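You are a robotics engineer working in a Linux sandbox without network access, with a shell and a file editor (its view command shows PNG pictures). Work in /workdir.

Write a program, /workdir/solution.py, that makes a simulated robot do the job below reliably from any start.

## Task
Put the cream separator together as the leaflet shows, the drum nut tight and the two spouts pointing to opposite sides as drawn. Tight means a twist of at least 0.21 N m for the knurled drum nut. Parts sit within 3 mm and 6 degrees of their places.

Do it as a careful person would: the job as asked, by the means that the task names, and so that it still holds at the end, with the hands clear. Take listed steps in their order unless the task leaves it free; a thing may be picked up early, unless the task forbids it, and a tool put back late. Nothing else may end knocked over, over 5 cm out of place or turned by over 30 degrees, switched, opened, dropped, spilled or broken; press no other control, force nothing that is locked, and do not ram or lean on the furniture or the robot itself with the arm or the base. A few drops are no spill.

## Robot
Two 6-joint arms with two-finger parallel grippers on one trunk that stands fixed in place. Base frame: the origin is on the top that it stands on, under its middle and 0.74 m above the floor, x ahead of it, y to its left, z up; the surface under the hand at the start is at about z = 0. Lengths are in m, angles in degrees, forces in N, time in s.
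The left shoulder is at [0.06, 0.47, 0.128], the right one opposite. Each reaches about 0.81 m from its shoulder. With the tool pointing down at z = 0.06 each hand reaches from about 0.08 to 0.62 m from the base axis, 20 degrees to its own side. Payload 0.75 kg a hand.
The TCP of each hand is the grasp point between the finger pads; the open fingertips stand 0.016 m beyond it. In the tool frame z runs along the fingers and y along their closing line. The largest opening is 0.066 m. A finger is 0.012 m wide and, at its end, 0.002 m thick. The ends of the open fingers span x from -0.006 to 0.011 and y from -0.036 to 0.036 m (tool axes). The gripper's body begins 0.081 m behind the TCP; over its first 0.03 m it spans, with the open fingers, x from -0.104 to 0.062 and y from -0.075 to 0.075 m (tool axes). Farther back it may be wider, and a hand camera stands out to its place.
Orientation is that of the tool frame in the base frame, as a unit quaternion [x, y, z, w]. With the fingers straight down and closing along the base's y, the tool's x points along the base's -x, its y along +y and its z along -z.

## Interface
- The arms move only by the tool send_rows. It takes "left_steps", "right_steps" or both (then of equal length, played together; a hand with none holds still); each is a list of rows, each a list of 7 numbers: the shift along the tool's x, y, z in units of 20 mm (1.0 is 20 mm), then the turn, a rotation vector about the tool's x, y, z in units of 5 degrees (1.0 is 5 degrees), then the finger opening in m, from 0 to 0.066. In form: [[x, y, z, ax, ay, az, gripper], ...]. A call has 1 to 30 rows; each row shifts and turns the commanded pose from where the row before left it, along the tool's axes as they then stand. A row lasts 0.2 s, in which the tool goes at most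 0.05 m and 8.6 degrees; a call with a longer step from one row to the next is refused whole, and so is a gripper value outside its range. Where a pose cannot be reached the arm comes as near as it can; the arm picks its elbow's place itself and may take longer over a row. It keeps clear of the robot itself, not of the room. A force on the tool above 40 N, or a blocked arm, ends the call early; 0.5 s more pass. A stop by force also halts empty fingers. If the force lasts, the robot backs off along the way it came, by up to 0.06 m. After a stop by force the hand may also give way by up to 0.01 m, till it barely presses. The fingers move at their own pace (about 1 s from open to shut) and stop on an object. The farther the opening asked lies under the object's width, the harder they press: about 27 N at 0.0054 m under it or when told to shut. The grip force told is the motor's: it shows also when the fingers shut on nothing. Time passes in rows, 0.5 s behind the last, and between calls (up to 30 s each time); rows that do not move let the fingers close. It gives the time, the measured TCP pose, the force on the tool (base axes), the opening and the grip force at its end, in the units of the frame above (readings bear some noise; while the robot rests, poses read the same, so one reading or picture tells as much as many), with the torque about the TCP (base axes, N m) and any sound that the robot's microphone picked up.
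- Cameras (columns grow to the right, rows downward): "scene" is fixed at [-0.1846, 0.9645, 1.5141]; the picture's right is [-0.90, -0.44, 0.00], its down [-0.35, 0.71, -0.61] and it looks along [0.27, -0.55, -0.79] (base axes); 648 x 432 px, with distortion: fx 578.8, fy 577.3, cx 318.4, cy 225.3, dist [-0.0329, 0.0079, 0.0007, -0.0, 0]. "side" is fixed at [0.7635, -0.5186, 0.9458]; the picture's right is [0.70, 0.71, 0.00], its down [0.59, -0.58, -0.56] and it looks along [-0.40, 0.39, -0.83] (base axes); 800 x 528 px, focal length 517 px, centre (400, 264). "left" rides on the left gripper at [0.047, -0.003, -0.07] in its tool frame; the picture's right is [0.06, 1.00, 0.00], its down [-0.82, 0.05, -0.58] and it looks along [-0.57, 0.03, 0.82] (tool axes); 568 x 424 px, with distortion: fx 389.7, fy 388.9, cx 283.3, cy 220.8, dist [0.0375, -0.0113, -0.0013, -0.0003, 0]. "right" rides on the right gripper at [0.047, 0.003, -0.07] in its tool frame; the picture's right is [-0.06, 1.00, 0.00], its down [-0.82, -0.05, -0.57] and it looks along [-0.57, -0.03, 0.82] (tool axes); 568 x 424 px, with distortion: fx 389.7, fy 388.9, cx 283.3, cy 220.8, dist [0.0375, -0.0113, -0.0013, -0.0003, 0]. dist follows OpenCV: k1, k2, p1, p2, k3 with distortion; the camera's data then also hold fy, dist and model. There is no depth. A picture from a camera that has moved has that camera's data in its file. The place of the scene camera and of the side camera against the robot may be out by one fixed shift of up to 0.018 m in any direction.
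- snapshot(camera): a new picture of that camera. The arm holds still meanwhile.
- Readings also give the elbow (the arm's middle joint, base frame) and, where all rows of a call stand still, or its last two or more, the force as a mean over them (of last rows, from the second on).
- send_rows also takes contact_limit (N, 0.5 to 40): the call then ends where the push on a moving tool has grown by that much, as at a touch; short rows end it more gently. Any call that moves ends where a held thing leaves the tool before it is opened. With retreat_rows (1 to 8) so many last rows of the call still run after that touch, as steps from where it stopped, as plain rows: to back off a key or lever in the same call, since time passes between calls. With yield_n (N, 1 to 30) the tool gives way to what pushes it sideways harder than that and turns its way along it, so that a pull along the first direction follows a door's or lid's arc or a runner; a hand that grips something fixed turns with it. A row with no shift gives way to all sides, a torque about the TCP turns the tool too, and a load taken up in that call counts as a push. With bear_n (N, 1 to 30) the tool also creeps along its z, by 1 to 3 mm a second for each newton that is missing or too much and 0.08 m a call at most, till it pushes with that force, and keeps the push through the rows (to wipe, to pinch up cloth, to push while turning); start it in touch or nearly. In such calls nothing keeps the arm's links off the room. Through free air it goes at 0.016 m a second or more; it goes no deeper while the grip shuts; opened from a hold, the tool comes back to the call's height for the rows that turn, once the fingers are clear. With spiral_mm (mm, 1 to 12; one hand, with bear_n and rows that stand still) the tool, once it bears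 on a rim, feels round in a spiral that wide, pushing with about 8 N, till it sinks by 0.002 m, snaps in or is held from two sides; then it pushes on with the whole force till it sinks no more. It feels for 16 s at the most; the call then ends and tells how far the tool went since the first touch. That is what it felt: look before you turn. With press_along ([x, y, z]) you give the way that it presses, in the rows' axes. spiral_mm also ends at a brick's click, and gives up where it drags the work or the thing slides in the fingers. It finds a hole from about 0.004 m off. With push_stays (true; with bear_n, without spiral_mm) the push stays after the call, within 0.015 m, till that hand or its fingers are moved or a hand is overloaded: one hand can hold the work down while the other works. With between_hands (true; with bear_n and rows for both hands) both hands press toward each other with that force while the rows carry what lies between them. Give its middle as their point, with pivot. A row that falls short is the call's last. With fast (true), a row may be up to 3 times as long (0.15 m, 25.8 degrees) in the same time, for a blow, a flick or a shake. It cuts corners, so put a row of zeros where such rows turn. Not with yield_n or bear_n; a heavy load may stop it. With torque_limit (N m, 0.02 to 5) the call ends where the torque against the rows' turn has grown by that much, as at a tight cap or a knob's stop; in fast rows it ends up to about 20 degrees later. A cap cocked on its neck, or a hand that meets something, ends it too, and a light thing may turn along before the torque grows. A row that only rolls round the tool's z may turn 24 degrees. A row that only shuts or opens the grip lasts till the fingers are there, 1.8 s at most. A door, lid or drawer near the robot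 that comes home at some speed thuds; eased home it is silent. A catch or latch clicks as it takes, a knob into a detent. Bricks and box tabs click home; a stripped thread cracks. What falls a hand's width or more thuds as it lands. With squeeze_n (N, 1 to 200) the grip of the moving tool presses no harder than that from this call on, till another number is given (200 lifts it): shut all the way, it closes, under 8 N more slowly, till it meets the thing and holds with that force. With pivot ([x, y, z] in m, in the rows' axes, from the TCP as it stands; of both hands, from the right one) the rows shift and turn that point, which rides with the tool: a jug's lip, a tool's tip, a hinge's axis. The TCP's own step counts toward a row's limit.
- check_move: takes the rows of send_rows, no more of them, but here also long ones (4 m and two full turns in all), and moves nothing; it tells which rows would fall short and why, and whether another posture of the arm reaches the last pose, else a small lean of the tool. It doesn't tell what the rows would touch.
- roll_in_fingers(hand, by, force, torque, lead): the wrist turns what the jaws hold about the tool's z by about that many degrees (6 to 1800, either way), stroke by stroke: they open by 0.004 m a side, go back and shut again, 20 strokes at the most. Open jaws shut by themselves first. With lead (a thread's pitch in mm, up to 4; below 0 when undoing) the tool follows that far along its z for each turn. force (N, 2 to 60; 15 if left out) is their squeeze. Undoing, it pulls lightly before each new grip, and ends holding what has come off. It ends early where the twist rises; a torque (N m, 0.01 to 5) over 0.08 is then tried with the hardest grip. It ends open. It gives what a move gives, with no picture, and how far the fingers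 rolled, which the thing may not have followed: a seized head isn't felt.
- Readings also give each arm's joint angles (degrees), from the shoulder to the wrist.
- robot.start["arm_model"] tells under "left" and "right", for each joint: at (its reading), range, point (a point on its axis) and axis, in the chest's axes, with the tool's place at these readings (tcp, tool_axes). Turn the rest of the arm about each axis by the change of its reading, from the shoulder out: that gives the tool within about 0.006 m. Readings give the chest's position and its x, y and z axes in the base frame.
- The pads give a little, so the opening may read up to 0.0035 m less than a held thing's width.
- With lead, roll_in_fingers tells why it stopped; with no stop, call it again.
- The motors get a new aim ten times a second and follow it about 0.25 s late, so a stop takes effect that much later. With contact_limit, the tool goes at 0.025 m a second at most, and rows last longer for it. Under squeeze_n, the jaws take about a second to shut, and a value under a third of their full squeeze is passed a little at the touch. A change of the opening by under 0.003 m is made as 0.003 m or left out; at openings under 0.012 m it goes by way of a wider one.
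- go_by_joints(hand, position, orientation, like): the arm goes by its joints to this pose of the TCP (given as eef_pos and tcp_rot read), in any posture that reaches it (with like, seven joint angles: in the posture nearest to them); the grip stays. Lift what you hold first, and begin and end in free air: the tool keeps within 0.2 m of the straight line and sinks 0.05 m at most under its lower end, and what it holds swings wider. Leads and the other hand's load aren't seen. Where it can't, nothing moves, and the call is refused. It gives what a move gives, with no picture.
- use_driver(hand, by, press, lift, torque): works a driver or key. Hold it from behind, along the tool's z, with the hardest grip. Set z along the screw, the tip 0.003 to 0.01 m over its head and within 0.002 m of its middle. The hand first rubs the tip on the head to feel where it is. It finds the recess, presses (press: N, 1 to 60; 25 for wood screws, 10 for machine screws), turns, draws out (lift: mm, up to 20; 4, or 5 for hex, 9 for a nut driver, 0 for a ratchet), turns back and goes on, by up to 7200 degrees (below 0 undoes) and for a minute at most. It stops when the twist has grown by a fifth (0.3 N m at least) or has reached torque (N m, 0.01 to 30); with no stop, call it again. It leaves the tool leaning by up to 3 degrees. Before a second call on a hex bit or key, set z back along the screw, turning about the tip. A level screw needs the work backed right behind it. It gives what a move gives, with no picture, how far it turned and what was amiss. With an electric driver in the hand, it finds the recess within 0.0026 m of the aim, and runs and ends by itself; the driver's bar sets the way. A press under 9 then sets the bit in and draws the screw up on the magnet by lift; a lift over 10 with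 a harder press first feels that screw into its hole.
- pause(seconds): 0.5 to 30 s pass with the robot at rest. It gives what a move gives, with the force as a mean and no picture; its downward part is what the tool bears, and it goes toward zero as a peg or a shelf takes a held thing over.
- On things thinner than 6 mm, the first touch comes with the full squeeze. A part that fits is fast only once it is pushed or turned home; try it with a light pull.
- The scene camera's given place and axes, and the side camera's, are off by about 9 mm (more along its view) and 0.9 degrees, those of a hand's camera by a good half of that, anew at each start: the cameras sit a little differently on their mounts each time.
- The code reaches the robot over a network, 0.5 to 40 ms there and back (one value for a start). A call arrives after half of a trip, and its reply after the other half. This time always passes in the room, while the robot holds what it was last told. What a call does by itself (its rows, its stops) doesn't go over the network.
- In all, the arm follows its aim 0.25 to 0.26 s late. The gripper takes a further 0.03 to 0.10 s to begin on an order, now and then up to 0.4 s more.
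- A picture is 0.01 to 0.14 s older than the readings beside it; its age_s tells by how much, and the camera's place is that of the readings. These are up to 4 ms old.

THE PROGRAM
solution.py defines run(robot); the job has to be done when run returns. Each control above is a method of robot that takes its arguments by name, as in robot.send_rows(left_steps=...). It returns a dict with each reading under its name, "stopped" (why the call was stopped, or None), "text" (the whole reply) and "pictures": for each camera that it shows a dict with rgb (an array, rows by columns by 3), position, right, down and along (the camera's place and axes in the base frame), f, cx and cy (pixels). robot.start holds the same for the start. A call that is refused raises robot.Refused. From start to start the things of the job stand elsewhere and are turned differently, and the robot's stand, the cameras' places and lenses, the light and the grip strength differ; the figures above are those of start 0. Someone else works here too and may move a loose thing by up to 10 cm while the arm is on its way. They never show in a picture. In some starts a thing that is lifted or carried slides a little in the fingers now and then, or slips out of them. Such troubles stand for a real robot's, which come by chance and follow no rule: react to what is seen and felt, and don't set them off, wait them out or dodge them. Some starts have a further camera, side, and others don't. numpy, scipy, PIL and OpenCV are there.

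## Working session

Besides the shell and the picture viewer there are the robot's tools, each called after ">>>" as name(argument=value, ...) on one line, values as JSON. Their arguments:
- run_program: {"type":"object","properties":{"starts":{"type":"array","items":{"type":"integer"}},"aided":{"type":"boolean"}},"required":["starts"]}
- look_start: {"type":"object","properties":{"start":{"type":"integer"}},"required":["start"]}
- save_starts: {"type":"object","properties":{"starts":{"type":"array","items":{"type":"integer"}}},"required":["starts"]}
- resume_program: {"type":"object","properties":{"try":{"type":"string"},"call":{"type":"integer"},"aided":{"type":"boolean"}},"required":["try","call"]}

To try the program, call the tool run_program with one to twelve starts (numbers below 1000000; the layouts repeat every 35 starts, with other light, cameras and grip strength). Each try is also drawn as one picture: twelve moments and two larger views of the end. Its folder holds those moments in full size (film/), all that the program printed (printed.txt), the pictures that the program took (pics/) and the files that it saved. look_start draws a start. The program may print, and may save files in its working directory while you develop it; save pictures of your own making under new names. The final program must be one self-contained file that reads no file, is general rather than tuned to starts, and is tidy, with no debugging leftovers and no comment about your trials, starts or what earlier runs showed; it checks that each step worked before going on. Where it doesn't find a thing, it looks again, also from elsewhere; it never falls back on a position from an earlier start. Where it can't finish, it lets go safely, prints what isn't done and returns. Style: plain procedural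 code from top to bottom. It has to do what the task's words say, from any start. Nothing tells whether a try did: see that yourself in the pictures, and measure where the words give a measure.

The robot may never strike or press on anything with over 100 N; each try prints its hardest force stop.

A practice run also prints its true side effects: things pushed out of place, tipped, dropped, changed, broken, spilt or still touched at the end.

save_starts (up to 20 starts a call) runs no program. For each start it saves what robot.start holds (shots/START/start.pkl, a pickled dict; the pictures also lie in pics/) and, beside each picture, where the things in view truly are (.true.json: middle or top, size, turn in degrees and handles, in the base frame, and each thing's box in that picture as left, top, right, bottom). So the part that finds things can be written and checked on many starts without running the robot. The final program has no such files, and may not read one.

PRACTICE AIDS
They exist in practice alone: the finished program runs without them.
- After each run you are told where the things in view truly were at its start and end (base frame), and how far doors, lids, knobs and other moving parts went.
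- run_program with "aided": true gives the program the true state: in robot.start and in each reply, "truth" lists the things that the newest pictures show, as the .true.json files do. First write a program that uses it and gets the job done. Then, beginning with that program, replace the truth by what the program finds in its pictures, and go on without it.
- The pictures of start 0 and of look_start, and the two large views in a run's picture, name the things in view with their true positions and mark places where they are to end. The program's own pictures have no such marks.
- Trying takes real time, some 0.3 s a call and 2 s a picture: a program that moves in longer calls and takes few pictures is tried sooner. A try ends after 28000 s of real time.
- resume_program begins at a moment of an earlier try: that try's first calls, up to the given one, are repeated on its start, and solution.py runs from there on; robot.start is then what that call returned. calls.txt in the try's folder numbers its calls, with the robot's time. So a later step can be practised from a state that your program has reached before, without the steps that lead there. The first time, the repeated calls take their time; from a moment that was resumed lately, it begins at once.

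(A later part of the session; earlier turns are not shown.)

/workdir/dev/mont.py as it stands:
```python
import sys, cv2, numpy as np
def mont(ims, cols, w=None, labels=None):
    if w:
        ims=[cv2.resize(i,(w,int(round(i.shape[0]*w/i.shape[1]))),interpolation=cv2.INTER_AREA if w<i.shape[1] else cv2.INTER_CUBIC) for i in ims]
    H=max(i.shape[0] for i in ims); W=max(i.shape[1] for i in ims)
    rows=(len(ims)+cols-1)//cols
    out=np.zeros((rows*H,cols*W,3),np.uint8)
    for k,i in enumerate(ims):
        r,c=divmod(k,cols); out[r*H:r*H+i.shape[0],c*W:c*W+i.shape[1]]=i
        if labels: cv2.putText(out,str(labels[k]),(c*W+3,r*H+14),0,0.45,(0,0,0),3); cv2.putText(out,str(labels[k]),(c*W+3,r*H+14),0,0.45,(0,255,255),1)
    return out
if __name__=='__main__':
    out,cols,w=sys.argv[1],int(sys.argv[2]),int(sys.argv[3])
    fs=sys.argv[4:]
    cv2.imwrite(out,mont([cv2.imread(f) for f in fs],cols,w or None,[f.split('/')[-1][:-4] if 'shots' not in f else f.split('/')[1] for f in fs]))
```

```bash
cd /workdir; for r in runs/029_*; do echo == $r; grep "CENTRED\|MISHAP\|SEAT" $r/notes.txt | awk '{$2=""; print}' | cut -c1-150; done; python dev/t40.py '029*'
```

```text
== runs/029_start101
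81  CENTRED skim spout 0 from [0.15 0.67 0.9 ] to [0.15 0.67 0.9 ] F [8.4, 9.8, 0.8]
85  SEAT skim spout 0.91 65 [-0.37 0.55 65.57] lean [-0.23 -0.09] mate [0. 0.]
103  CENTRED cream spout 1 from [-0.19 1.76 0.45] to [-0.11 -0.28 0.41] F [5.1, 8.0, 1.1]
107  SEAT cream spout 0.87 125 [ 0.22 -0.21 125.62] lean [-0.2 -0.06] mate [-0.35 0.51]
124  CENTRED chamber 0 from [ 0.46 -0.31 0.07] to [ 0.46 -0.31 0.07] F [7.6, 9.8, 3.1]
128  SEAT chamber 0.9 171 [ 0.87 -0.21 171.22] lean [0.01 0.04] mate [ 0.27 -0.28]
143  CENTRED float 1 from [0.95 0.48 0.37] to [-0.04 -0.18 -0.16] F [7.8, 10.2, 3.8]
147  SEAT float 0.9 183 [ 1.03 -0.89 183.44] lean [-0.34 -0.15] mate [ 0.67 -0.02]
167  CENTRED bowl 0 from [ 0.27 -0.53 -1.24] to [ 0.27 -0.53 -1.24] F [0.1, -0.1, 5.0]
172  SEAT bowl 0.86 203 [ 0.48 -0.26 202.87] lean [0.05 0.03] mate [ 0.64 -0.05]
189  CENTRED tap 0 from [ 0.33 0.12 -0.07] to [ 0.33 0.12 -0.07] F [6.5, 9.8, 6.1]
193  SEAT tap 0.93 213 [ 1.13 0.5 212.6 ] lean [-0.73 -0.64] mate [-0.07 -1. ]
== runs/029_start104
69  CENTRED skim spout 0 from [-0.52 0.33 -0.52] to [-0.52 0.33 -0.52] F [1.3, 2.7, 9.9]
73  SEAT skim spout 0.83 65 [ 0.29 0.02 65.79] lean [ 0.06 -0.2 ] mate [0. 0.]
107  CENTRED cream spout 1 from [1.1 0.57 0.45] to [ 0.39 -0.28 1.41] F [4.7, 9.5, 1.9]
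111  SEAT cream spout 0.83 125 [ 0.42 -0.38 125.9 ] lean [ 0.13 -0.24] mate [0.83 0.26]
143  CENTRED chamber 0 from [-0.13 -0.69 1.18] to [-0.13 -0.69 1.18] F [5.7, 8.5, 2.4]
147  SEAT chamber 0.92 171 [ 0.06 -0.64 171.73] lean [0.08 0.06] mate [ 0.3 -0.53]
169  CENTRED float 3 from [1.39 0.03 0.64] to [-1.35 0.33 0.67] F [6.5, -12.0, 4.3]
173  SEAT float 0.85 183 [ -1.66 -0.78 183.72] lean [ 0.08 -0.06] mate [ 0.03 -0.38]
197  CENTRED bowl 0 from [-0.67 0.06 0.76] to [-0.67 0.06 0.76] F [3.2, 9.9, 3.6]
201  SEAT bowl 0.92 203 [ -0.27 -0.02 203.64] lean [-0.03 0.01] mate [ 0.03 -0.38]
220  CENTRED tap 0 from [-0.27 -0.19 0.91] to [-0.27 -0.19 0.91] F [3.7, 7.5, 5.4]
224  SEAT tap 0.92 213 [ -0.54 -0.2 213.77] lean [-0.71 -0.21] mate [-0.62 -0.47]
== runs/029_start115
57  CENTRED skim spout 0 from [-0.21 -0.2 0.53] to [-0.21 -0.2 0.53] F [2.0, 0.3, 8.7]
61  SEAT skim spout 0.84 65 [ 0.52 -0.07 65.92] lean [ 0.02 -0.21] mate [0. 0.]
79  CENTRED cream spout 0 from [-0.15 0.24 0.9 ] to [-0.15 0.24 0.9 ] F [9.9, 10.4, 3.4]
83  SEAT cream spout 0.87 125 [ -0.51 -0.09 126.06] lean [-0.13 -0.1 ] mate [0.38 0.05]
102  CENTRED chamber 0 from [0.25 0.14 1.78] to [0.25 0.14 1.78] F [6.5, 8.4, 3.7]
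106  SEAT chamber 0.9 171 [ -0.19 0.23 171.74] lean [ 0.11 -0.07] mate [-0.22 -0.08]
123  CENTRED float 3 from [-1.01 0.09 0.72] to [ 0.72 -1.97 0.9 ] F [0.4, 1.2, -2.5]
127  SEAT float 0.82 183 [ 0.62 -1.64 183.81] lean [-0.34 0. ] mate [-0.06 0.02]
146  CENTRED bowl 0 from [-0.55 0.4 0.91] to [-0.55 0.4 0.91] F [7.9, 9.6, 4.4]
150  SEAT bowl 0.81 203 [ -1.26 -0.58 203.23] lean [ 0.24 -0.02] mate [-0.09 -0.03]
168  CENTRED tap 2 from [-0.97 -0.05 0.14] to [-0.26 -0.26 0.74] F [9.1, 9.9, 6.0]
172  SEAT tap 0.86 213 [ -0.27 0.32 213.31] lean [-0.17 -0.32] mate [-0.72 -0.47]
== runs/029_start84
82  CENTRED skim spout 3 from [0.67 0.74 0.63] to [-0.66 0.16 0.5 ] F [4.0, 4.1, 12.9]
86  SEAT skim spout 0.81 65 [-0.67 -0.05 65.79] lean [-0.05 0.03] mate [0. 0.]
108  CENTRED cream spout 1 from [-1.01 0.05 0.71] to [ 0.61 -0.35 0.84] F [8.5, 8.4, 2.5]
112  SEAT cream spout 0.9 125 [ 0.47 -0.46 125.94] lean [-0.17 -0.08] mate [-0.59 -0.04]
131  CENTRED chamber 1 from [ 0.87 -0.1 0.98] to [-0.54 -0.39 2.7 ] F [8.6, 7.5, 3.6]
135  SEAT chamber 0.93 171 [ -0.31 -0.66 171.6 ] lean [ 0.07 -0.04] mate [ 0.45 -0.36]
157  CENTRED float 3 from [ 0.83 -1.31 0.32] to [-0.21 0.7 1.28] F [7.0, -9.1, 3.7]
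162  SEAT float 0.92 183 [ -0.24 0.25 183.73] lean [-0.07 0.1 ] mate [-0.22 -0.5 ]
182  CENTRED bowl 0 from [-0.07 0.13 -0.1 ] to [-0.07 0.13 -0.1 ] F [8.6, 8.7, 4.2]
186  SEAT bowl 0.85 203 [ -0.48 -0.19 203.52] lean [ 0.09 -0.11] mate [-0.07 -0.43]
202  CENTRED tap 0 from [-0.17 0.23 0.25] to [-0.17 0.23 0.25] F [6.2, 8.4, 5.7]
206  SEAT tap 0.84 213 [ -0.4 0.15 213.7 ] lean [-0.46 -0.43] mate [-0.76 -0.45]
== runs/029_start86
85  MISHAP stopped in row 6 (right hand): the held thing left the tool
117  CENTRED skim spout 0 from [0.07 0.15 0.32] to [0.07 0.15 0.32] F [2.4, 3.3, 12.5]
121  SEAT skim spout 0.77 65 [ 0.29 0.01 65.71] lean [-0.01 -0.19] mate [0. 0.]
141  CENTRED cream spout 1 from [0.98 0.42 0.46] to [ 0.46 -0.58 0.42] F [3.4, 2.8, 10.5]
146  SEAT cream spout 0.87 125 [ 0.04 -0.14 125.78] lean [-0.19 -0.07] mate [0.33 0.11]
163  CENTRED chamber 0 from [ 0.05 -0.36 0.61] to [ 0.05 -0.36 0.61] F [7.5, 8.4, 3.0]
167  SEAT chamber 0.91 171 [ 4.73 0.14 174.38] lean [5.75 0.44] mate [ 0.11 -0.36]
169  SEAT chamber 0.94 171 [ 5.4 -0.12 174.42] lean [5.71 0.46] mate [ 0.42 -0.58]
169  MISHAP the chamber does not sit in its place
185  CENTRED chamber 0 from [ 0.6 -0.31 0.51] to [ 0.6 -0.31 0.51] F [8.6, 7.1, 3.0]
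189  SEAT chamber 0.91 171 [ 0.74 0.08 171.59] lean [0.03 0.04] mate [ 0.73 -0.58]
222  CENTRED float 0 from [0.39 0.56 0.88] to [0.39 0.56 0.88] F [8.6, 10.0, 4.3]
226  SEAT float 0.83 183 [ 0.25 -0.04 183.97] lean [-0.69 -0.92] mate [0.9 0.05]
244  CENTRED bowl 0 from [ 0.55 0.55 -0.25] to [ 0.55 0.55 -0.25] F [7.3, 6.7, 2.6]
248  SEAT bowl 0.9 203 [ -0.2 -0.09 203.7 ] lean [ 0.04 -0.03] mate [0.9 0.03]
263  CENTRED tap 0 from [-0.02 0.32 0.9 ] to [-0.02 0.32 0.9 ] F [6.7, 7.1, 5.9]
267  SEAT tap 0.88 213 [ 0.18 0.78 213.03] lean [0.33 0.48] mate [-0.62 -0.33]
== runs/029_start87
53  MISHAP stopped in row 5 (right hand): the held thing left the tool
86  CENTRED skim spout 3 from [-0.73 -0.52 0.62] to [ 0.92 -1. 0.64] F [7.2, 11.9, 2.7]
90  SEAT skim spout 0.91 65 [ 0.5 -0.86 65.41] lean [-0.12 -0.06] mate [0. 0.]
118  CENTRED cream spout 3 from [2.28 0.6 0.17] to [-1.04 -1.17 0.56] F [-1.9, -1.6, -3.3]
123  SEAT cream spout 0.82 125 [ -0.77 -1.76 125.52] lean [-0.13 -0.04] mate [-0.13 -0.81]
149  CENTRED chamber 3 from [-1.45 -1. 0.39] to [ 0.99 -0.62 2.76] F [3.6, 5.3, 2.8]
153  SEAT chamber 0.89 171 [ 0.3 -1.4 171.24] lean [0.2 0.02] mate [-0.45 -1.29]
176  CENTRED float 3 from [ 0.72 -1.14 0.13] to [ 0.52 -0.77 -0.02] F [0.0, 1.3, 4.8]
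181  SEAT float 0.93 183 [ 1.34 -1.25 183.54] lean [-0.26 -0.11] mate [-0.16 -0.98]
205  CENTRED bowl 3 from [-1.04 -0.35 -0.25] to [-0.83 1.34 0.11] F [8.8, 10.5, 5.0]
209  SEAT bowl 0.88 203 [ -0.53 0.6 202.24] lean [0.06 0.11] mate [-0.15 -0.9 ]
233  CENTRED tap 3 from [-0.61 0.78 -0.35] to [1.5 0.85 1.14] F [1.7, -5.1, 0.5]
237  SEAT tap 0.76 213 [ 0.08 -0.48 211.85] lean [-0.05 0.33] mate [-0.86 0.85]
== runs/029_start94
63  CENTRED skim spout 0 from [-0.75 0.1 0.66] to [-0.75 0.1 0.66] F [9.4, 12.2, 5.1]
67  SEAT skim spout 0.95 65 [-0.44 0.02 65.68] lean [ 0.08 -0.21] mate [0. 0.]
89  CENTRED cream spout 3 from [-0.95 1.1 0.55] to [-0.17 0.41 0.76] F [2.5, 3.6, -1.0]
93  SEAT cream spout 0.95 125 [ -0.4 0.24 126.09] lean [-0.1 -0.13] mate [-0.44 0.22]
110  MISHAP the chamber does not go in
126  CENTRED chamber 0 from [-0.27 0.15 1.61] to [-0.27 0.15 1.61] F [8.7, 11.0, 5.7]
130  SEAT chamber 0.96 171 [ 0.02 0.16 171.88] lean [0.02 0.08] mate [-0.15 0.6 ]
151  CENTRED float 0 from [ 0.6 -0.19 1.22] to [ 0.6 -0.19 1.22] F [0.4, -1.9, 7.3]
155  SEAT float 0.96 183 [ 1.26 -0.14 183.72] lean [-0.12 0.13] mate [0.02 0.25]
181  CENTRED bowl 3 from [-0. 1.29 0.39] to [ 0.74 -1.03 0.12] F [7.2, 9.8, 4.9]
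185  SEAT bowl 0.89 203 [ 0.11 -1.86 203.89] lean [ 0.09 -0.09] mate [-0.03 0.17]
203  CENTRED tap 1 from [-0.56 -2.67 1.06] to [-0.28 0. 1.08] F [7.4, 9.1, 6.3]
208  SEAT tap 0.9 213 [ 0.19 -1.12 213.32] lean [-0.27 -0.39] mate [-0.44 -2.39]
== runs/029_start96
42  MISHAP the skim spout is not where it was
46  MISHAP the skim spout is not where it was
70  CENTRED skim spout 0 from [-0.25 -0.45 -1.31] to [-0.25 -0.45 -1.31] F [1.2, 2.6, 4.3]
74  SEAT skim spout 0.9 65 [-0.07 -0.19 65.97] lean [ 0.04 -0.2 ] mate [0. 0.]
91  CENTRED cream spout 0 from [0.47 0.31 1.1 ] to [0.47 0.31 1.1 ] F [4.6, 7.8, 1.3]
95  SEAT cream spout 0.89 125 [ 0.12 0.2 126.16] lean [ 0.02 -0.19] mate [-0.08 -0.09]
113  CENTRED chamber 1 from [0.12 1.14 0.95] to [-0.67 -0.19 1.3 ] F [6.5, 9.6, 4.8]
117  SEAT chamber 0.93 171 [ -0.69 -0.33 171.67] lean [-0.04 0.03] mate [0.05 0.25]
136  CENTRED float 1 from [-1.28 0.05 0.35] to [0.57 0.34 0.48] F [1.0, 1.6, 7.3]
140  SEAT float 0.95 183 [ -2.66 1.6 183.81] lean [-0.09 -0.16] mate [-1.11 0.08]
160  CENTRED bowl 1 from [-0.81 -0.05 0.19] to [-0.65 -0.44 0.31] F [4.5, 8.3, 2.8]
164  SEAT bowl 0.9 203 [ -0.69 -0.8 203.39] lean [-0.01 -0. ] mate [-1.06 0.07]
183  CENTRED tap 0 from [-0.51 -0.31 0.45] to [-0.51 -0.31 0.45] F [6.2, -8.6, 5.0]
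188  SEAT tap 0.88 213 [ -0.58 -0.45 213.54] lean [-0.09 0.2 ] mate [-1.05 0.23]
skim spout
 n 8 last mean [-0.2  0.1] sd [0.5 0.4] seen mean [ 0.  -0.1] sd [0.4 0.4] diff sd [0.8 0.3] corr [np.float64(-0.48), np.float64(0.74)] abs>2.5: 0 max 1.0
cream spout
 n 8 last mean [0.3 0.6] sd [0.7 0.5] seen mean [-0.  -0.4] sd [0.6 0.4] diff sd [1.1 0.8] corr [np.float64(-0.3), np.float64(-0.55)] abs>2.5: 0 max 1.9
chamber
 n 9 last mean [0.  0.2] sd [0.4 0.4] seen mean [0.5 0. ] sd [1.5 0.4] diff sd [1.6 0.6] corr [np.float64(-0.12), np.float64(-0.31)] abs>2.5: 1 max 4.7
float
 n 8 last mean [0.2 0.1] sd [0.7 0.5] seen mean [-0.  -0.2] sd [1.1 0.9] diff sd [1.4 1.1] corr [np.float64(-0.07), np.float64(-0.17)] abs>2.5: 1 max 3.1
bowl
 n 8 last mean [-0.3  0.3] sd [0.4 0.4] seen mean [-0.4 -0.2] sd [0.5 1. ] diff sd [0.5 1.1] corr [np.float64(0.48), np.float64(-0.03)] abs>2.5: 0 max 1.9
tap
 n 8 last mean [-0.   0.2] sd [0.3 0.4] seen mean [0.6 0.4] sd [0.3 0.9] diff sd [0.3 0.8] corr [np.float64(0.44), np.float64(0.5)] abs>2.5: 0 max 1.2
```

```bash
cd /workdir; sed -n '/^146 /,/^170 /p' runs/029_start86/notes.txt | cut -c1-210 | grep -v CHECKPOINT; echo; sed -n '/^117 /,/^141 /p' runs/029_start96/notes.txt | cut -c1-210 | grep -v CHECKPOINT; ls runs/029_start86/ov | sed -n '/015/,/017/p'; ls runs/029_start96/ov | sed -n '/012/,/014/p'; cat dev/calls.py
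```

```text
146 246   view 146 right play [-0.01 -0.   -0.02 -0.01 -0.01  0.02] base:0.96[-0.2 -0.1 -0. ] holder:0.98 nut:0.89 disc:0.83 skim spout:0.88[ 0.1 -0.   0. ] missed []
146 246 SEAT cream spout 0.87 125 [  0.04  -0.14 125.78] lean [-0.19 -0.07] mate [0.33 0.11]
146 246   yaw cream spout True -90.4 -> -90.69
146 246 PLAN chamber standing [ 235. -511.    0.] lean 0 ('right', '', 'tilt', 7, 'place', -11, 'cost', 1.3) cpu 0.17
148 251   view 148 right play [-0.01 -0.    0.   -0.02 -0.02  0.  ] chamber:0.98 missed []
150 253   view 150 right play [-0.   -0.    0.01  0.01 -0.01 -0.  ] chamber:0.98 missed []
151 255   settle 0 first [ 0.32 -0.3  -0.46] end [ 0.32 -0.3  -0.46] [ 0.07 -0.06 -0.11]
152 256   fingers (0, 200) width 2.9 force 30.6
156 267   view 156 left play [ 0.   -0.   -0.01 -0.    0.01 -0.  ] cream spout:0.93[ 0.1 -0.1 -0.1] missed []
156 267   held left q 0.79 share 1.00 change [ 0.75 -0.3   0.16] [-0.01 -0.01 -0.41] fit-hold [-0.34  0.37  0.13] lean [-0.49 -0.27] w 2.9
158 271   view 158 right play [-0.01 -0.01 -0.01 -0.03  0.01 -0.  ] holder:0.95 missed []
158 271   held right q 0.85 share 0.25 change [ 0.08  0.42 -0.36] [ 0.05  0.07 -0.04] fit-hold [-0.03 -0.02  0.11] lean [-0.52 -0.29] w 2.9
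159 273   settle 1 first [ 1.01  3.49 11.01] end [-0.04  0.29  0.3 ] [0.28 0.03 0.09]
161 277   settle 1 first [0.04 0.83 2.06] end [ 0.01 -0.5  -0.96] [0.09 0.15 0.06]
162 278   state lower 6.5 [-0.08 -0.4   2.78] yaw -26.41 lean [ 0.09 -0.11] F [9.2, 9.7, 3.1] M [-0.16, 0.21, 0.02] w 2.9
163 280   state lower 4.3 [ 0.02 -0.22  0.61] yaw -26.4 lean [-0.06 -0.03] F [7.5, 8.4, 3.0] M [-0.14, 0.27, -0.03] w 2.9
163 280   CENTRED chamber 0 from [ 0.05 -0.36  0.61] to [ 0.05 -0.36  0.61] F [7.5, 8.4, 3.0]
164 281   fingers (13.2,) width 12.9 force 0.1
167 285   view 167 right play [ 0.05  0.01  0.01 -0.02  0.03 -0.  ] holder:0.85 cream spout:0.91[ 0.1 -0.2  0.3] missed []
167 285 SEAT chamber 0.91 171 [  4.73   0.14 174.38] lean [5.75 0.44] mate [ 0.11 -0.36]
169 288   view 169 right play [ 0.03  0.01 -0.   -0.02 -0.02  0.07] nut:0.96 top disc:0.88 cream spout:0.81[ 0.6 -0.3 -0.2] missed []
169 288 SEAT chamber 0.94 171 [  5.4   -0.12 174.42] lean [5.71 0.46] mate [ 0.42 -0.58]
169 288 MISHAP the chamber does not sit in its place
169 288 PLAN chamber loose [416. -73. 174.] lean 6 ('right', '', 'tilt', 21, 'place', 49, 'cost', 1.6) cpu 0.12
171 291   view 171 right play [-0.01 -0.01 -0.01 -0.03 -0.01  0.  ] holder:0.95 nut:0.98 disc:0.91 missed []
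173 293   view 173 right play [-0.01 -0.   -0.01 -0.01 -0.02 -0.  ] nut:0.99 missed []
174 295   settle 0 first [-0.34 -0.13 -0.39] end [-0.34 -0.13 -0.39] [0.15 0.08 0.16]
175 296   fingers (0, 200) width 3.0 force 30.3
179 304   view 179 left play [-0.1   0.   -0.   -0.09  0.01  0.01] cream spout:0.92[ 0.2  0.  -0.1] missed []
179 304   held left q 0.83 share 1.00 change [-1.41  0.67 -0.4 ] [-1.44  0.22  1.04] fit-hold [-0.53  0.99  0.27] lean [ 1.49 -1.33] w 3.0
181 308   view 181 right play [0. 0. 0. 0. 0. 0.]  missed []
181 308   held right q 0.89 share 0.26 change [-0.71 -0.3   0.04] [0.35 0.2  0.41] fit-hold [0.07 0.03 0.04] lean [ 1.44 -1.16] w 3.0
182 310   settle 1 first [ 0.71  0.79 10.71] end [ 0.83 -0.7  -0.89] [ 0.02 -0.17  0.26]
183 312   settle 0 first [ 0.05 -0.38 -0.33] end [ 0.05 -0.38 -0.33] [-0.05  0.01 -0.23]
184 313   state lower 7.2 [-0.26 -0.22  4.04] yaw 3.26 lean [-0.02  0.02] F [8.3, 7.1, 2.1] M [-0.17, 0.19, 0.01] w 3.0
185 314   state lower 5.5 [0.08 0.23 0.51] yaw 3.28 lean [-0.27 -0.17] F [8.6, 7.1, 3.0] M [-0.17, 0.28, 0.01] w 3.0
185 314   CENTRED chamber 0 from [ 0.6  -0.31  0.51] to [ 0.6  -0.31  0.51] F [8.6, 7.1, 3.0]
186 315   fingers (13.2,) width 13.0 force 0.0
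189 320   view 189 right play [ 0.01 -0.02 -0.    0.03  0.    0.05] nut:0.99 disc:0.89 disc:0.98 cream spout:0.75[ 0.9  0.4 -1.3] missed []
189 320 SEAT chamber 0.91 171 [  0.74   0.08 171.59] lean [0.03 0.04] mate [ 0.73 -0.58]
189 320 PLAN float standing [ 637. -351.    0.] lean 0 None cpu 0.41
189 320 PLAN float standing [ 637. -351.    0.] lean 0 ('right', '', 'tilt', 14, 'place', 49, 'cost', 2.1) cpu 0.17
189 320 PLAN tap standing [ 582. -351.    0.] lean 0 ('right', 'ASIDE', 'tilt', 0, 'place', 0, 'cost', 0.3) cpu 0.1
191 324   view 191 right play [-0.04  0.01 -0.02 -0.06 -0.04 -0.02] holder:0.95 float:0.91 tap:0.82 missed []
193 326   view 193 right play [-0.04  0.   -0.02 -0.03 -0.02  0.01] float:0.97 tap:0.90 missed []
197 334   settle 3 first [-1.01  0.41 -1.48] end [0.19 0.4  0.45] [0.28 0.11 0.2 ]
198 335   fingers (0, 200) width 20.5 force 31.2
201 343   view 201 right play [0. 0. 0. 0. 0. 0.]  missed []
201 343   held right q 0.70 share 0.71 change [-0.03 -0.21 -0.33] [-0.05 -0.19 -0.01] fit-hold [ 0.03 -0.12  0.42] lean [-0.06 -0.12] w 20.5
203 347   state press [ 298.68 -181.79   70.16]
204 348   fingers (36,) width 36.5 force 0.0
205 350   PUT DOWN tap loose [ 300. -180.    0.] lean 0
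205 350 PLAN float standing [ 637. -351.    0.] lean 0 ('right', '', 'tilt', 14, 'place', 49, 'cost', 2.1) cpu 0.16
208 356   view 208 right play [-0.04  0.   -0.02 -0.05 -0.02  0.  ] float:0.98 missed []
210 358   view 210 right play [-0.03  0.02 -0.01 -0.03 -0.02 -0.  ] float:0.92 missed []
213 364   settle 2 first [-1.13  0.33 -2.89] end [-0.82 -0.17 -0.4 ] [0.03 0.17 0.18]
214 365   fingers (0, 15) width 15.0 force 15.1
215 367   slow way 20 1.82
217 374   view 217 right play [ 0.   -0.01 -0.    0.   -0.    0.03] disc:0.98 disc:0.87 chamber:0.99[0. 0. 0.] missed []
217 374   held right q 0.64 share 0.64 change [-1.71  0.21 -1.85] [-0.22 -1.84  0.05] fit-hold [-0.19 -0.24  0.68] lean [-0.83 -1.75] w 15.0
218 376   settle 1 first [-0.87  1.09 14.44] end [ 0.5  -0.47  0.97] [ 0.02 -0.27  0.21]
220 380   settle 1 first [-0.55  0.09  0.16] end [ 0.3  -0.14  0.59] [ 0.21 -0.07  0.1 ]
221 381   state lower 8.1 [-1.02 -0.01  2.68] yaw 48.72 lean [0.2  0.04] F [6.1, 7.2, 2.4] M [-0.09, 0.17, 0.04] w 15.0
222 383   state lower 4.2 [-0.54  0.47  0.88] yaw 48.76 lean [-0.06 -0.21] F [8.6, 10.0, 4.3] M [-0.16, 0.18, 0.06] w 15.0
222 383   CENTRED float 0 from [0.39 0.56 0.88] to [0.39 0.56 0.88] F [8.6, 10.0, 4.3]
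223 384   fingers (30,) width 29.9 force 0.1
226 387   view 226 right play [-0.   -0.   -0.02  0.   -0.02  0.02] nut:0.98 disc:0.93 disc:0.92 chamber:1.00[ 0.   0.  -0.1] missed []
226 387 SEAT float 0.83 183 [  0.25  -0.04 183.97] lean [-0.69 -0.92] mate [0.9  0.05]
226 387 PLAN bowl standing [ 552. -505.    0.] lean 0 ('right', '', 'tilt', 21, 'place', 19, 'cost', 1.2) cpu 0.1
228 391   view 228 right play [-0.02  0.    0.   -0.03 -0.    0.  ] bowl:0.98 missed []
230 393   view 230 right play [-0.02  0.01  0.   -0.04 -0.02 -0.01] bowl:0.97 missed []
232 398   settle 1 first [-1.14  0.07 -0.02] end [ 0.59 -0.28  0.61] [ 0.14  0.07 -0.16]
233 399   fingers (0, 200) width 1.2 force 30.9
237 409   view 237 left play [-0.01 -0.01 -0.01 -0.02 -0.01 -0.01] chamber:0.96[ 0.  -0.   0.2] float:0.83[-0.4  0.6 -0.6] missed []
237 409   held left q 0.77 share 1.00 change [-3.55  0.    1.97] [1.2  0.09 1.83] fit-hold [-0.77  1.42  0.22] lean [0.28 0.94] w 1.3
239 414   view 239 right play [0. 0. 0. 0. 0. 0.]  missed []
239 414   held right q 0.85 share 0.12 change [-0.49 -0.78 -0.11] [0.28 0.04 0.15] fit-hold [-0.14 -0.41  0.48] lean [0.22 1.04] w 1.3
240 416   settle 1 first [ 2.73 -0.43  8.24] end [-0.65 -0.74 -1.37] [-0.15  0.1   0.16]
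242 419   settle 1 first [-0.37 -0.56 -1.93] end [-0.23 -0.32 -0.55] [-0.1   0.22 -0.01]
243 421   state lower 6.9 [-0.82  0.03  3.54] yaw 33.58 lean [0.13 0.05] F [8.8, 7.4, 3.5] M [-0.24, 0.18, -0.01] w 1.3
244 422   state lower 5.0 [-0.36  0.52 -0.25] yaw 33.54 lean [ 0.05 -0.07] F [7.3, 6.7, 2.6] M [-0.26, 0.12, -0.01] w 1.3
244 422   CENTRED bowl 0 from [ 0.55  0.55 -0.25] to [ 0.55  0.55 -0.25] F [7.3, 6.7, 2.6]
245 423   fingers (12.7,) width 12.3 force 0.0
248 427   view 248 right play [-0.   -0.02 -0.02  0.   -0.01  0.02] holder:0.89 disc:0.91 missed []
248 427 SEAT bowl 0.9 203 [ -0.2   -0.09 203.7 ] lean [ 0.04 -0.03] mate [0.9  0.03]
248 427 PLAN tap loose [ 300. -180.    0.] lean 0 ('right', '', 'tilt', 35, 'place', 49, 'cost', 3.4) cpu 0.12
250 432   view 250 right play [-0.   -0.02 -0.   -0.01  0.04 -0.02] disc:0.60 disc:0.78 skim spout:0.94[ 0.5  0.6 -0.2] cream spout:0.83[-0.3  0.3 -0.1] missed []
252 434   view 252 right play [ 0.02 -0.01  0.02  0.04 -0.   -0.03] base:0.94[ 0.1 -0.   0.2] disc:0.56 disc:0.69 disc:0.80 disc:0.80 seal:0.97 missed []
253 436   settle 0 first [0.36 0.84 0.19] end [0.36 0.84 0.19] [ 0.19 -0.02 -0.19]
254 437   fingers (0, 200) width 20.5 force 30.6
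255 439   slow way 21 3.44
257 447   view 257 right play [ 0.    0.   -0.03  0.02 -0.05  0.01] bowl:0.76[-0.6 -0.7  0.2] missed []
257 447   held right q 0.85 share 0.62 change [-0.6   0.09  0.04] [ 0.01 -0.01  0.01] fit-hold [ 0.03  0.05 -0.  ] lean [-0.24 -0.34] w 20.4
258 449   settle 1 first [ 2.38  1.96 12.07] end [-0.25 -0.11  0.99] [ 0.13  0.12 -0.29]
259 451   settle 0 first [0.18 0.09 1.2 ] end [0.18 0.09 1.2 ] [ 0.21 -0.28  0.13]
260 453   state lower 8.7 [-0.54  0.22 16.07] yaw 78.64 lean [-0.5  -0.46] F [7.3, 8.3, 5.8] M [-0.08, 0.13, 0.01] w 20.4
261 454   state lower 8.6 [-0.33  0.13  5.54] yaw 78.64 lean [-0.26 -0.13] F [6.2, 7.4, 4.6] M [-0.14, 0.19, 0.04] w 20.4
262 456   state lower 7.0 [-0.17  0.44  0.35] yaw 78.59 lean [-0.49 -0.36] F [6.7, 7.1, 5.9] M [-0.18, 0.16, 0.05] w 20.4
263 456   view 263 right play [-0.02  0.01 -0.08 -0.01 -0.11  0.01] bowl:0.78[-0.4 -0.3  0.4] missed []
263 456   held right q 0.85 share 0.62 change [-0.08  0.04 -0.08] [-0.02  0.01  0.02] fit-hold [-0.03 -0.03  0.11] lean [-0.54 -0.43] w 20.4
263 456   CENTRED tap 0 from [-0.02  0.32  0.9 ] to [-0.02  0.32  0.9 ] F [6.7, 7.1, 5.9]
264 458   fingers (36,) width 36.4 force 0.1
267 462   view 267 right play [-0.   -0.01  0.02  0.01  0.06  0.  ] bowl:0.94[ 0.3  0.4 -0.6] missed []
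267 462 SEAT tap 0.88 213 [  0.18   0.78 213.03] lean [0.33 0.48] mate [-0.62 -0.33]
270 470   view 270 left play [-0.02 -0.03 -0.04 -0.05  0.03 -0.05] holder:0.62 nut:0.92 skim spout:0.94[-0.2  0.4  0.2] cream spout:0.62[-0.2  1.7 -0.3] chamber:0.87[-0.1  0.6  0.1] bowl:0.70[ 0.4  1.7 -0.6] mi
270 470   yaw skim spout True 87.23 -> 87.65
270 470   POINTED skim spout 87.65
273 480   view 273 right play [-0.01 -0.06 -0.03 -0.03  0.07  0.01] top disc:0.89 hood:0.98 cream spout:0.71[-0.2  0.3  0.6] chamber:0.97[ 0.  -0.1 -0.2] bowl:0.60[ 0.3 -1.  -0.8] missed []
273 480   yaw cream spout True -90.69 -> -89.83
273 480   POINTED cream spout -89.83

117 222   view 117 right play [-0.02 -0.02 -0.02  0.03 -0.01  0.03] tap:0.92 float:0.95 top disc:0.97 disc:0.90 disc:0.86 disc:0.89 distributor:0.99 cream spout:0.49[0.2 0.1 0.6] missed []
117 222 SEAT chamber 0.93 171 [ -0.69  -0.33 171.67] lean [-0.04  0.03] mate [0.05 0.25]
117 222 PLAN float standing [476. -19.   0.] lean 0 ('right', '', 'tilt', 28, 'place', 57, 'cost', 4.9) cpu 0.44
119 226   view 119 right play [-0.02  0.04 -0.01 -0.01 -0.07  0.01] base:0.95[ 0.4 -0.4  0.3] tap:0.77 float:0.99 top disc:0.85 disc:0.94 disc:0.89 disc:0.80 disc:0.85 disc:0.83 hood:0.90 missed []
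121 228   view 121 right play [-0.03  0.04 -0.01 -0.05 -0.1  -0.  ] tap:0.81 float:0.95 top disc:0.74 disc:0.67 disc:0.65 missed []
125 236   settle 3 first [-0.68 -1.3  -1.85] end [ 0.16 -0.54  0.08] [-0.15 -0.03  0.1 ]
126 238   fingers (0, 15) width 14.7 force 14.6
127 240   slow way 19 2.16
129 247   view 129 right play [-0.02 -0.02 -0.02 -0.03 -0.03 -0.03] disc:0.91 disc:0.96 disc:0.93 disc:0.98 chamber:1.00[-0.  0.  0.] missed []
129 247   held right q 0.65 share 0.68 change [-1.38  0.41 -2.09] [ 0.08 -0.44 -0.02] fit-hold [-0.28 -0.37  0.56] lean [-0.2  -0.22] w 14.7
130 249   settle 1 first [-1.02 -0.43 13.1 ] end [ 0.45 -0.85  0.76] [ 0.18  0.12 -0.08]
133 255   settle 2 first [ 0.46 -0.23  1.64] end [-0.08  0.33  0.79] [-0.04 -0.23  0.13]
134 257   state lower 8.3 [-0.46  0.21  3.88] yaw -48.44 lean [-0.21  0.02] F [4.8, 8.4, 2.6] M [-0.16, 0.12, -0.02] w 14.7
135 258   state lower 5.4 [-0.56  0.29  0.35] yaw -48.44 lean [-0.35 -0.2 ] F [5.3, 8.2, 3.4] M [-0.14, 0.17, -0.03] w 14.7
136 260   CENTRED float 1 from [-1.28  0.05  0.35] to [0.57 0.34 0.48] F [1.0, 1.6, 7.3]
137 261   fingers (30,) width 29.7 force 0.0
140 264   view 140 right play [-0.09 -0.06 -0.01  0.01  0.06 -0.1 ] disc:0.85 disc:0.91 chamber:0.76[-0.4  0.2  0.2] missed []
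140 264 SEAT float 0.95 183 [ -2.66   1.6  183.81] lean [-0.09 -0.16] mate [-1.11  0.08]
140 264 PLAN bowl standing [ 465. -433.    0.] lean 0 ('right', '', 'tilt', 21, 'place', 96, 'cost', 1.4) cpu 0.06
142 269   view 142 right play [ 0.   -0.01 -0.02  0.01 -0.03 -0.  ] bowl:0.99 missed []
144 271   view 144 right play [-0.03  0.04  0.02 -0.07 -0.02 -0.02] bowl:0.89 holder:0.91 missed []
147 278   settle 2 first [-1.39 -0.55 -0.94] end [-0.07  0.12  0.32] [ 0.01 -0.07  0.24]
148 278   fingers (0, 200) width 1.5 force 25.2
152 289   view 152 left play [-0.03  0.02  0.03 -0.03  0.01  0.  ] chamber:0.82[-1.   1.7  0.7] float:0.43[-0.4  2.  -0.7] missed []
152 289   held left q 0.73 share 1.00 change [1.78 2.14 0.96] [-0.92 -0.14  1.05] fit-hold [-1.05  1.37  0.23] lean [1.43 0.35] w 1.5
154 293   view 154 right play [0. 0. 0. 0. 0. 0.]  missed []
154 293   held right q 0.79 share 0.15 change [ 2.4   0.02 -0.11] [0.33 0.34 0.99] fit-hold [-0.16 -0.15  0.1 ] lean [1.4  0.52] w 1.5
155 296   settle 1 first [-2.58 -2.64  7.  ] end [ 0.1  -0.75 -3.07] [-0.39  0.47 -0.31]
157 300   settle 1 first [ 0.52  0.56 -2.1 ] end [ 0.09 -0.46 -0.24] [-0.01  0.02 -0.29]
158 301   state lower 7.3 [ 0.26 -0.71  3.05] yaw 81.18 lean [-0.04  0.  ] F [5.8, 9.5, 3.9] M [-0.16, 0.2, 0.01] w 1.5
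159 303   state lower 4.6 [ 0.26 -0.12  0.19] yaw 81.38 lean [-0.23 -0.13] F [5.3, 9.2, 2.8] M [-0.2, 0.24, 0.01] w 1.5
160 305   CENTRED bowl 1 from [-0.81 -0.05  0.19] to [-0.65 -0.44  0.31] F [4.5, 8.3, 2.8]
161 306   fingers (12.7,) width 12.3 force 0.1
164 310   view 164 right play [ 0.01 -0.01 -0.02  0.03 -0.02  0.01] distributor:0.98 missed []
164 310 SEAT bowl 0.9 203 [ -0.69  -0.8  203.39] lean [-0.01 -0.  ] mate [-1.06  0.07]
164 310 PLAN tap standing [444.  68.   0.] lean 0 ('left', '', 'tilt', 42, 'place', -58, 'cost', 6.5) cpu 0.32
167 318   view 167 left play [-0.01  0.    0.   -0.01 -0.01  0.01] bowl:0.97[-0.1  0.2  0.2] missed []
169 322   view 169 left play [ 0.12 -0.01 -0.05 -0.02 -0.04  0.02] base:0.93[0.6 0.7 0.3] tap:0.57 skim spout:0.66[ 1.1  1.3 -0.3] cream spout:0.73[ 1.2  1.6 -0.8] missed []
171 324   view 171 left play [ 0.01 -0.   -0.03 -0.02 -0.01 -0.04] base:0.87[0.  0.3 0.3] tap:0.84 holder:0.42 skim spout:0.60[ 0.  -0.2 -0.8] missed []
173 329   settle 1 first [-0.9   0.52 -1.35] end [-0.6  -0.03  0.62] [ 0.2  -0.21  0.07]
174 330   fingers (0, 200) width 20.4 force 25.8
175 332   slow way 22 6.48
177 344   view 177 left play [-0.    0.01 -0.04 -0.01 -0.07 -0.  ] bowl:0.82[-0.3  0.5  0.3] missed []
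177 344   held left q 0.95 share 0.60 change [-1.49 -0.36 -0.72] [-0.04 -0.24 -0.03] fit-hold [-0.19  0.3   0.58] lean [-0.29  0.18] w 20.4
178 346   settle 1 first [-0.54 -1.51 10.7 ] end [0.14 1.01 0.37] [ 0.14 -0.02  0.06]
179 348   settle 0 first [ 0.12  0.18 -0.21] end [ 0.12  0.18 -0.21] [ 0.12 -0.18 -0.08]
180 349   state lower 7.3 [ 0.43 -0.65 15.5 ] yaw 61.9 lean [-0.13  0.32] F [7.3, -11.6, 6.2] M [0.2, 0.04, 0.01] w 20.4
181 351   state lower 8.0 [-0.06  0.31 11.92] yaw 61.71 lean [-0.33  0.64] F [4.9, -8.9, 5.5] M [0.18, 0.04, -0.03] w 20.7
182 352   state press {'rows': 5, 'bear_n': 2} [ 0.21  0.36 -0.02] yaw 61.65 lean [-0.3   0.48] F [6.2, -8.6, 5.0] M [0.23, 0.08, -0.03] w 20.7
183 352   view 183 left play [-0.01  0.01 -0.05 -0.   -0.12  0.  ] bowl:0.83[-0.2  0.4  0.5] missed []
183 352   held left q 0.93 share 0.60 change [-0.34 -0.12 -0.17] [ 0.06 -0.12 -0.05] fit-hold [-0.09  0.13  0.36] lean [-0.34  0.66] w 20.7
183 352   CENTRED tap 0 from [-0.51 -0.31  0.45] to [-0.51 -0.31  0.45] F [6.2, -8.6, 5.0]
184 353   fingers (36,) width 35.7 force 0.0
188 358   view 188 left play [-0.   -0.   -0.04  0.01 -0.07  0.  ] bowl:0.98[-0.1  0.2  0.2] missed []
188 358 SEAT tap 0.88 213 [ -0.58  -0.45 213.54] lean [-0.09  0.2 ] mate [-1.05  0.23]
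190 363   view 190 left play [-0.03 -0.03 -0.04  0.    0.   -0.02] nut:0.89 holder:0.56 seal:0.95 skim spout:0.95[ 0.1 -0.4 -0.2] cream spout:0.83[ 0.2  0.5 -0.4] chamber:0.78[ 0.3  1.2 -0.2] bowl:0.84[ 0.1  1.
190 363   yaw skim spout True 90.12 -> 89.76
190 363   POINTED skim spout 89.76
193 373   view 193 right play [ 0.01 -0.02 -0.04 -0.02  0.02 -0.02] disc:0.94 chamber:0.98[ 0.1 -0.3  0. ] bowl:0.90[-0.1 -0.7 -0.2] missed []
193 373   yaw cream spout True -90.43 -> -89.46
193 373   POINTED cream spout -89.46
0150.jpg
0156.jpg
0158.jpg
0167.jpg
0169.jpg
0171.jpg
0121.jpg
0129.jpg
0140.jpg
import pickle,sys
L=pickle.load(open(f'/workdir/runs/{sys.argv[1]}/log.pkl','rb')); h=sys.argv[2]
for l in L:
    if int(sys.argv[3])<=l['n']<=int(sys.argv[4]) and l['r']:
        r=l['r']; a=l['args']
        if h+'_eef_pos' in r: print(l['n'],l['name'][:9],len(a.get(h+'_steps',[])),{k:v for k,v in a.items() if 'steps' not in k and 'along' not in k and l['name']=='send_rows'} or '',r['t'],[round(1000*x,1) for x in r[h+'_eef_pos']],'F',r[h+'_force'],'w',round(1000*r[h+'_gripper_width'],1),r[h+'_grip_force'],(r['stopped'] or '')[:60])
        else: print(l['n'],l['name'],a)
```

```bash
cd /workdir; python dev/calls.py 029_start86 right 161 167; python dev/calls.py 029_start96 right 133 140; python dev/mont.py dev/v/c.png 3 568 runs/029_start86/ov/0158.jpg runs/029_start86/ov/0167.jpg runs/029_start86/ov/0169.jpg runs/029_start96/ov/0129.jpg runs/029_start96/ov/0140.jpg runs/029_start96/ov/0152.jpg
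```

```text
161 send_rows 7  277.2 [403.1, -117.5, 216.6] F [8.3, 9.3, 3.9] w 2.9 31.1 
162 send_rows 4  278.5 [403.0, -117.4, 210.3] F [9.2, 9.7, 3.1] w 2.9 31.2 
163 send_rows 4  279.9 [403.0, -117.2, 208.2] F [7.5, 8.4, 3.0] w 2.9 31.4 
164 send_rows 1 {'squeeze_n': 200} 280.8 [402.7, -116.8, 208.2] F [7.2, 8.1, 3.1] w 12.9 0.1 
165 send_rows 8  282.9 [403.6, -117.1, 249.3] F [-7.5, -9.1, -6.3] w 12.9 0.1 
166 send_rows 6  284.6 [326.8, -51.1, 280.8] F [-0.6, -0.2, -3.8] w 65.4 0.0 
167 snapshot {'camera': 'right'}
133 send_rows 7  255.2 [359.6, -23.2, 221.4] F [5.9, 8.0, 2.2] w 14.7 14.4 
134 send_rows 5  256.8 [359.1, -23.3, 213.5] F [4.8, 8.4, 2.6] w 14.7 14.9 
135 send_rows 4  258.1 [358.8, -23.3, 209.9] F [5.3, 8.2, 3.4] w 14.7 14.4 
136 send_rows 7  260.1 [360.8, -22.9, 210.1] F [1.0, 1.6, 7.3] w 14.7 14.2 
137 send_rows 1 {'squeeze_n': 200} 261.0 [362.0, -23.4, 209.7] F [0.2, 1.2, 4.9] w 29.7 0.0 
138 send_rows 7  263.0 [362.1, -23.0, 243.0] F [-4.9, -8.2, -4.2] w 29.7 0.1 
139 send_rows 4  264.4 [334.7, -61.4, 251.9] F [3.6, 6.5, 1.9] w 65.7 0.1 
140 snapshot {'camera': 'right'}
```

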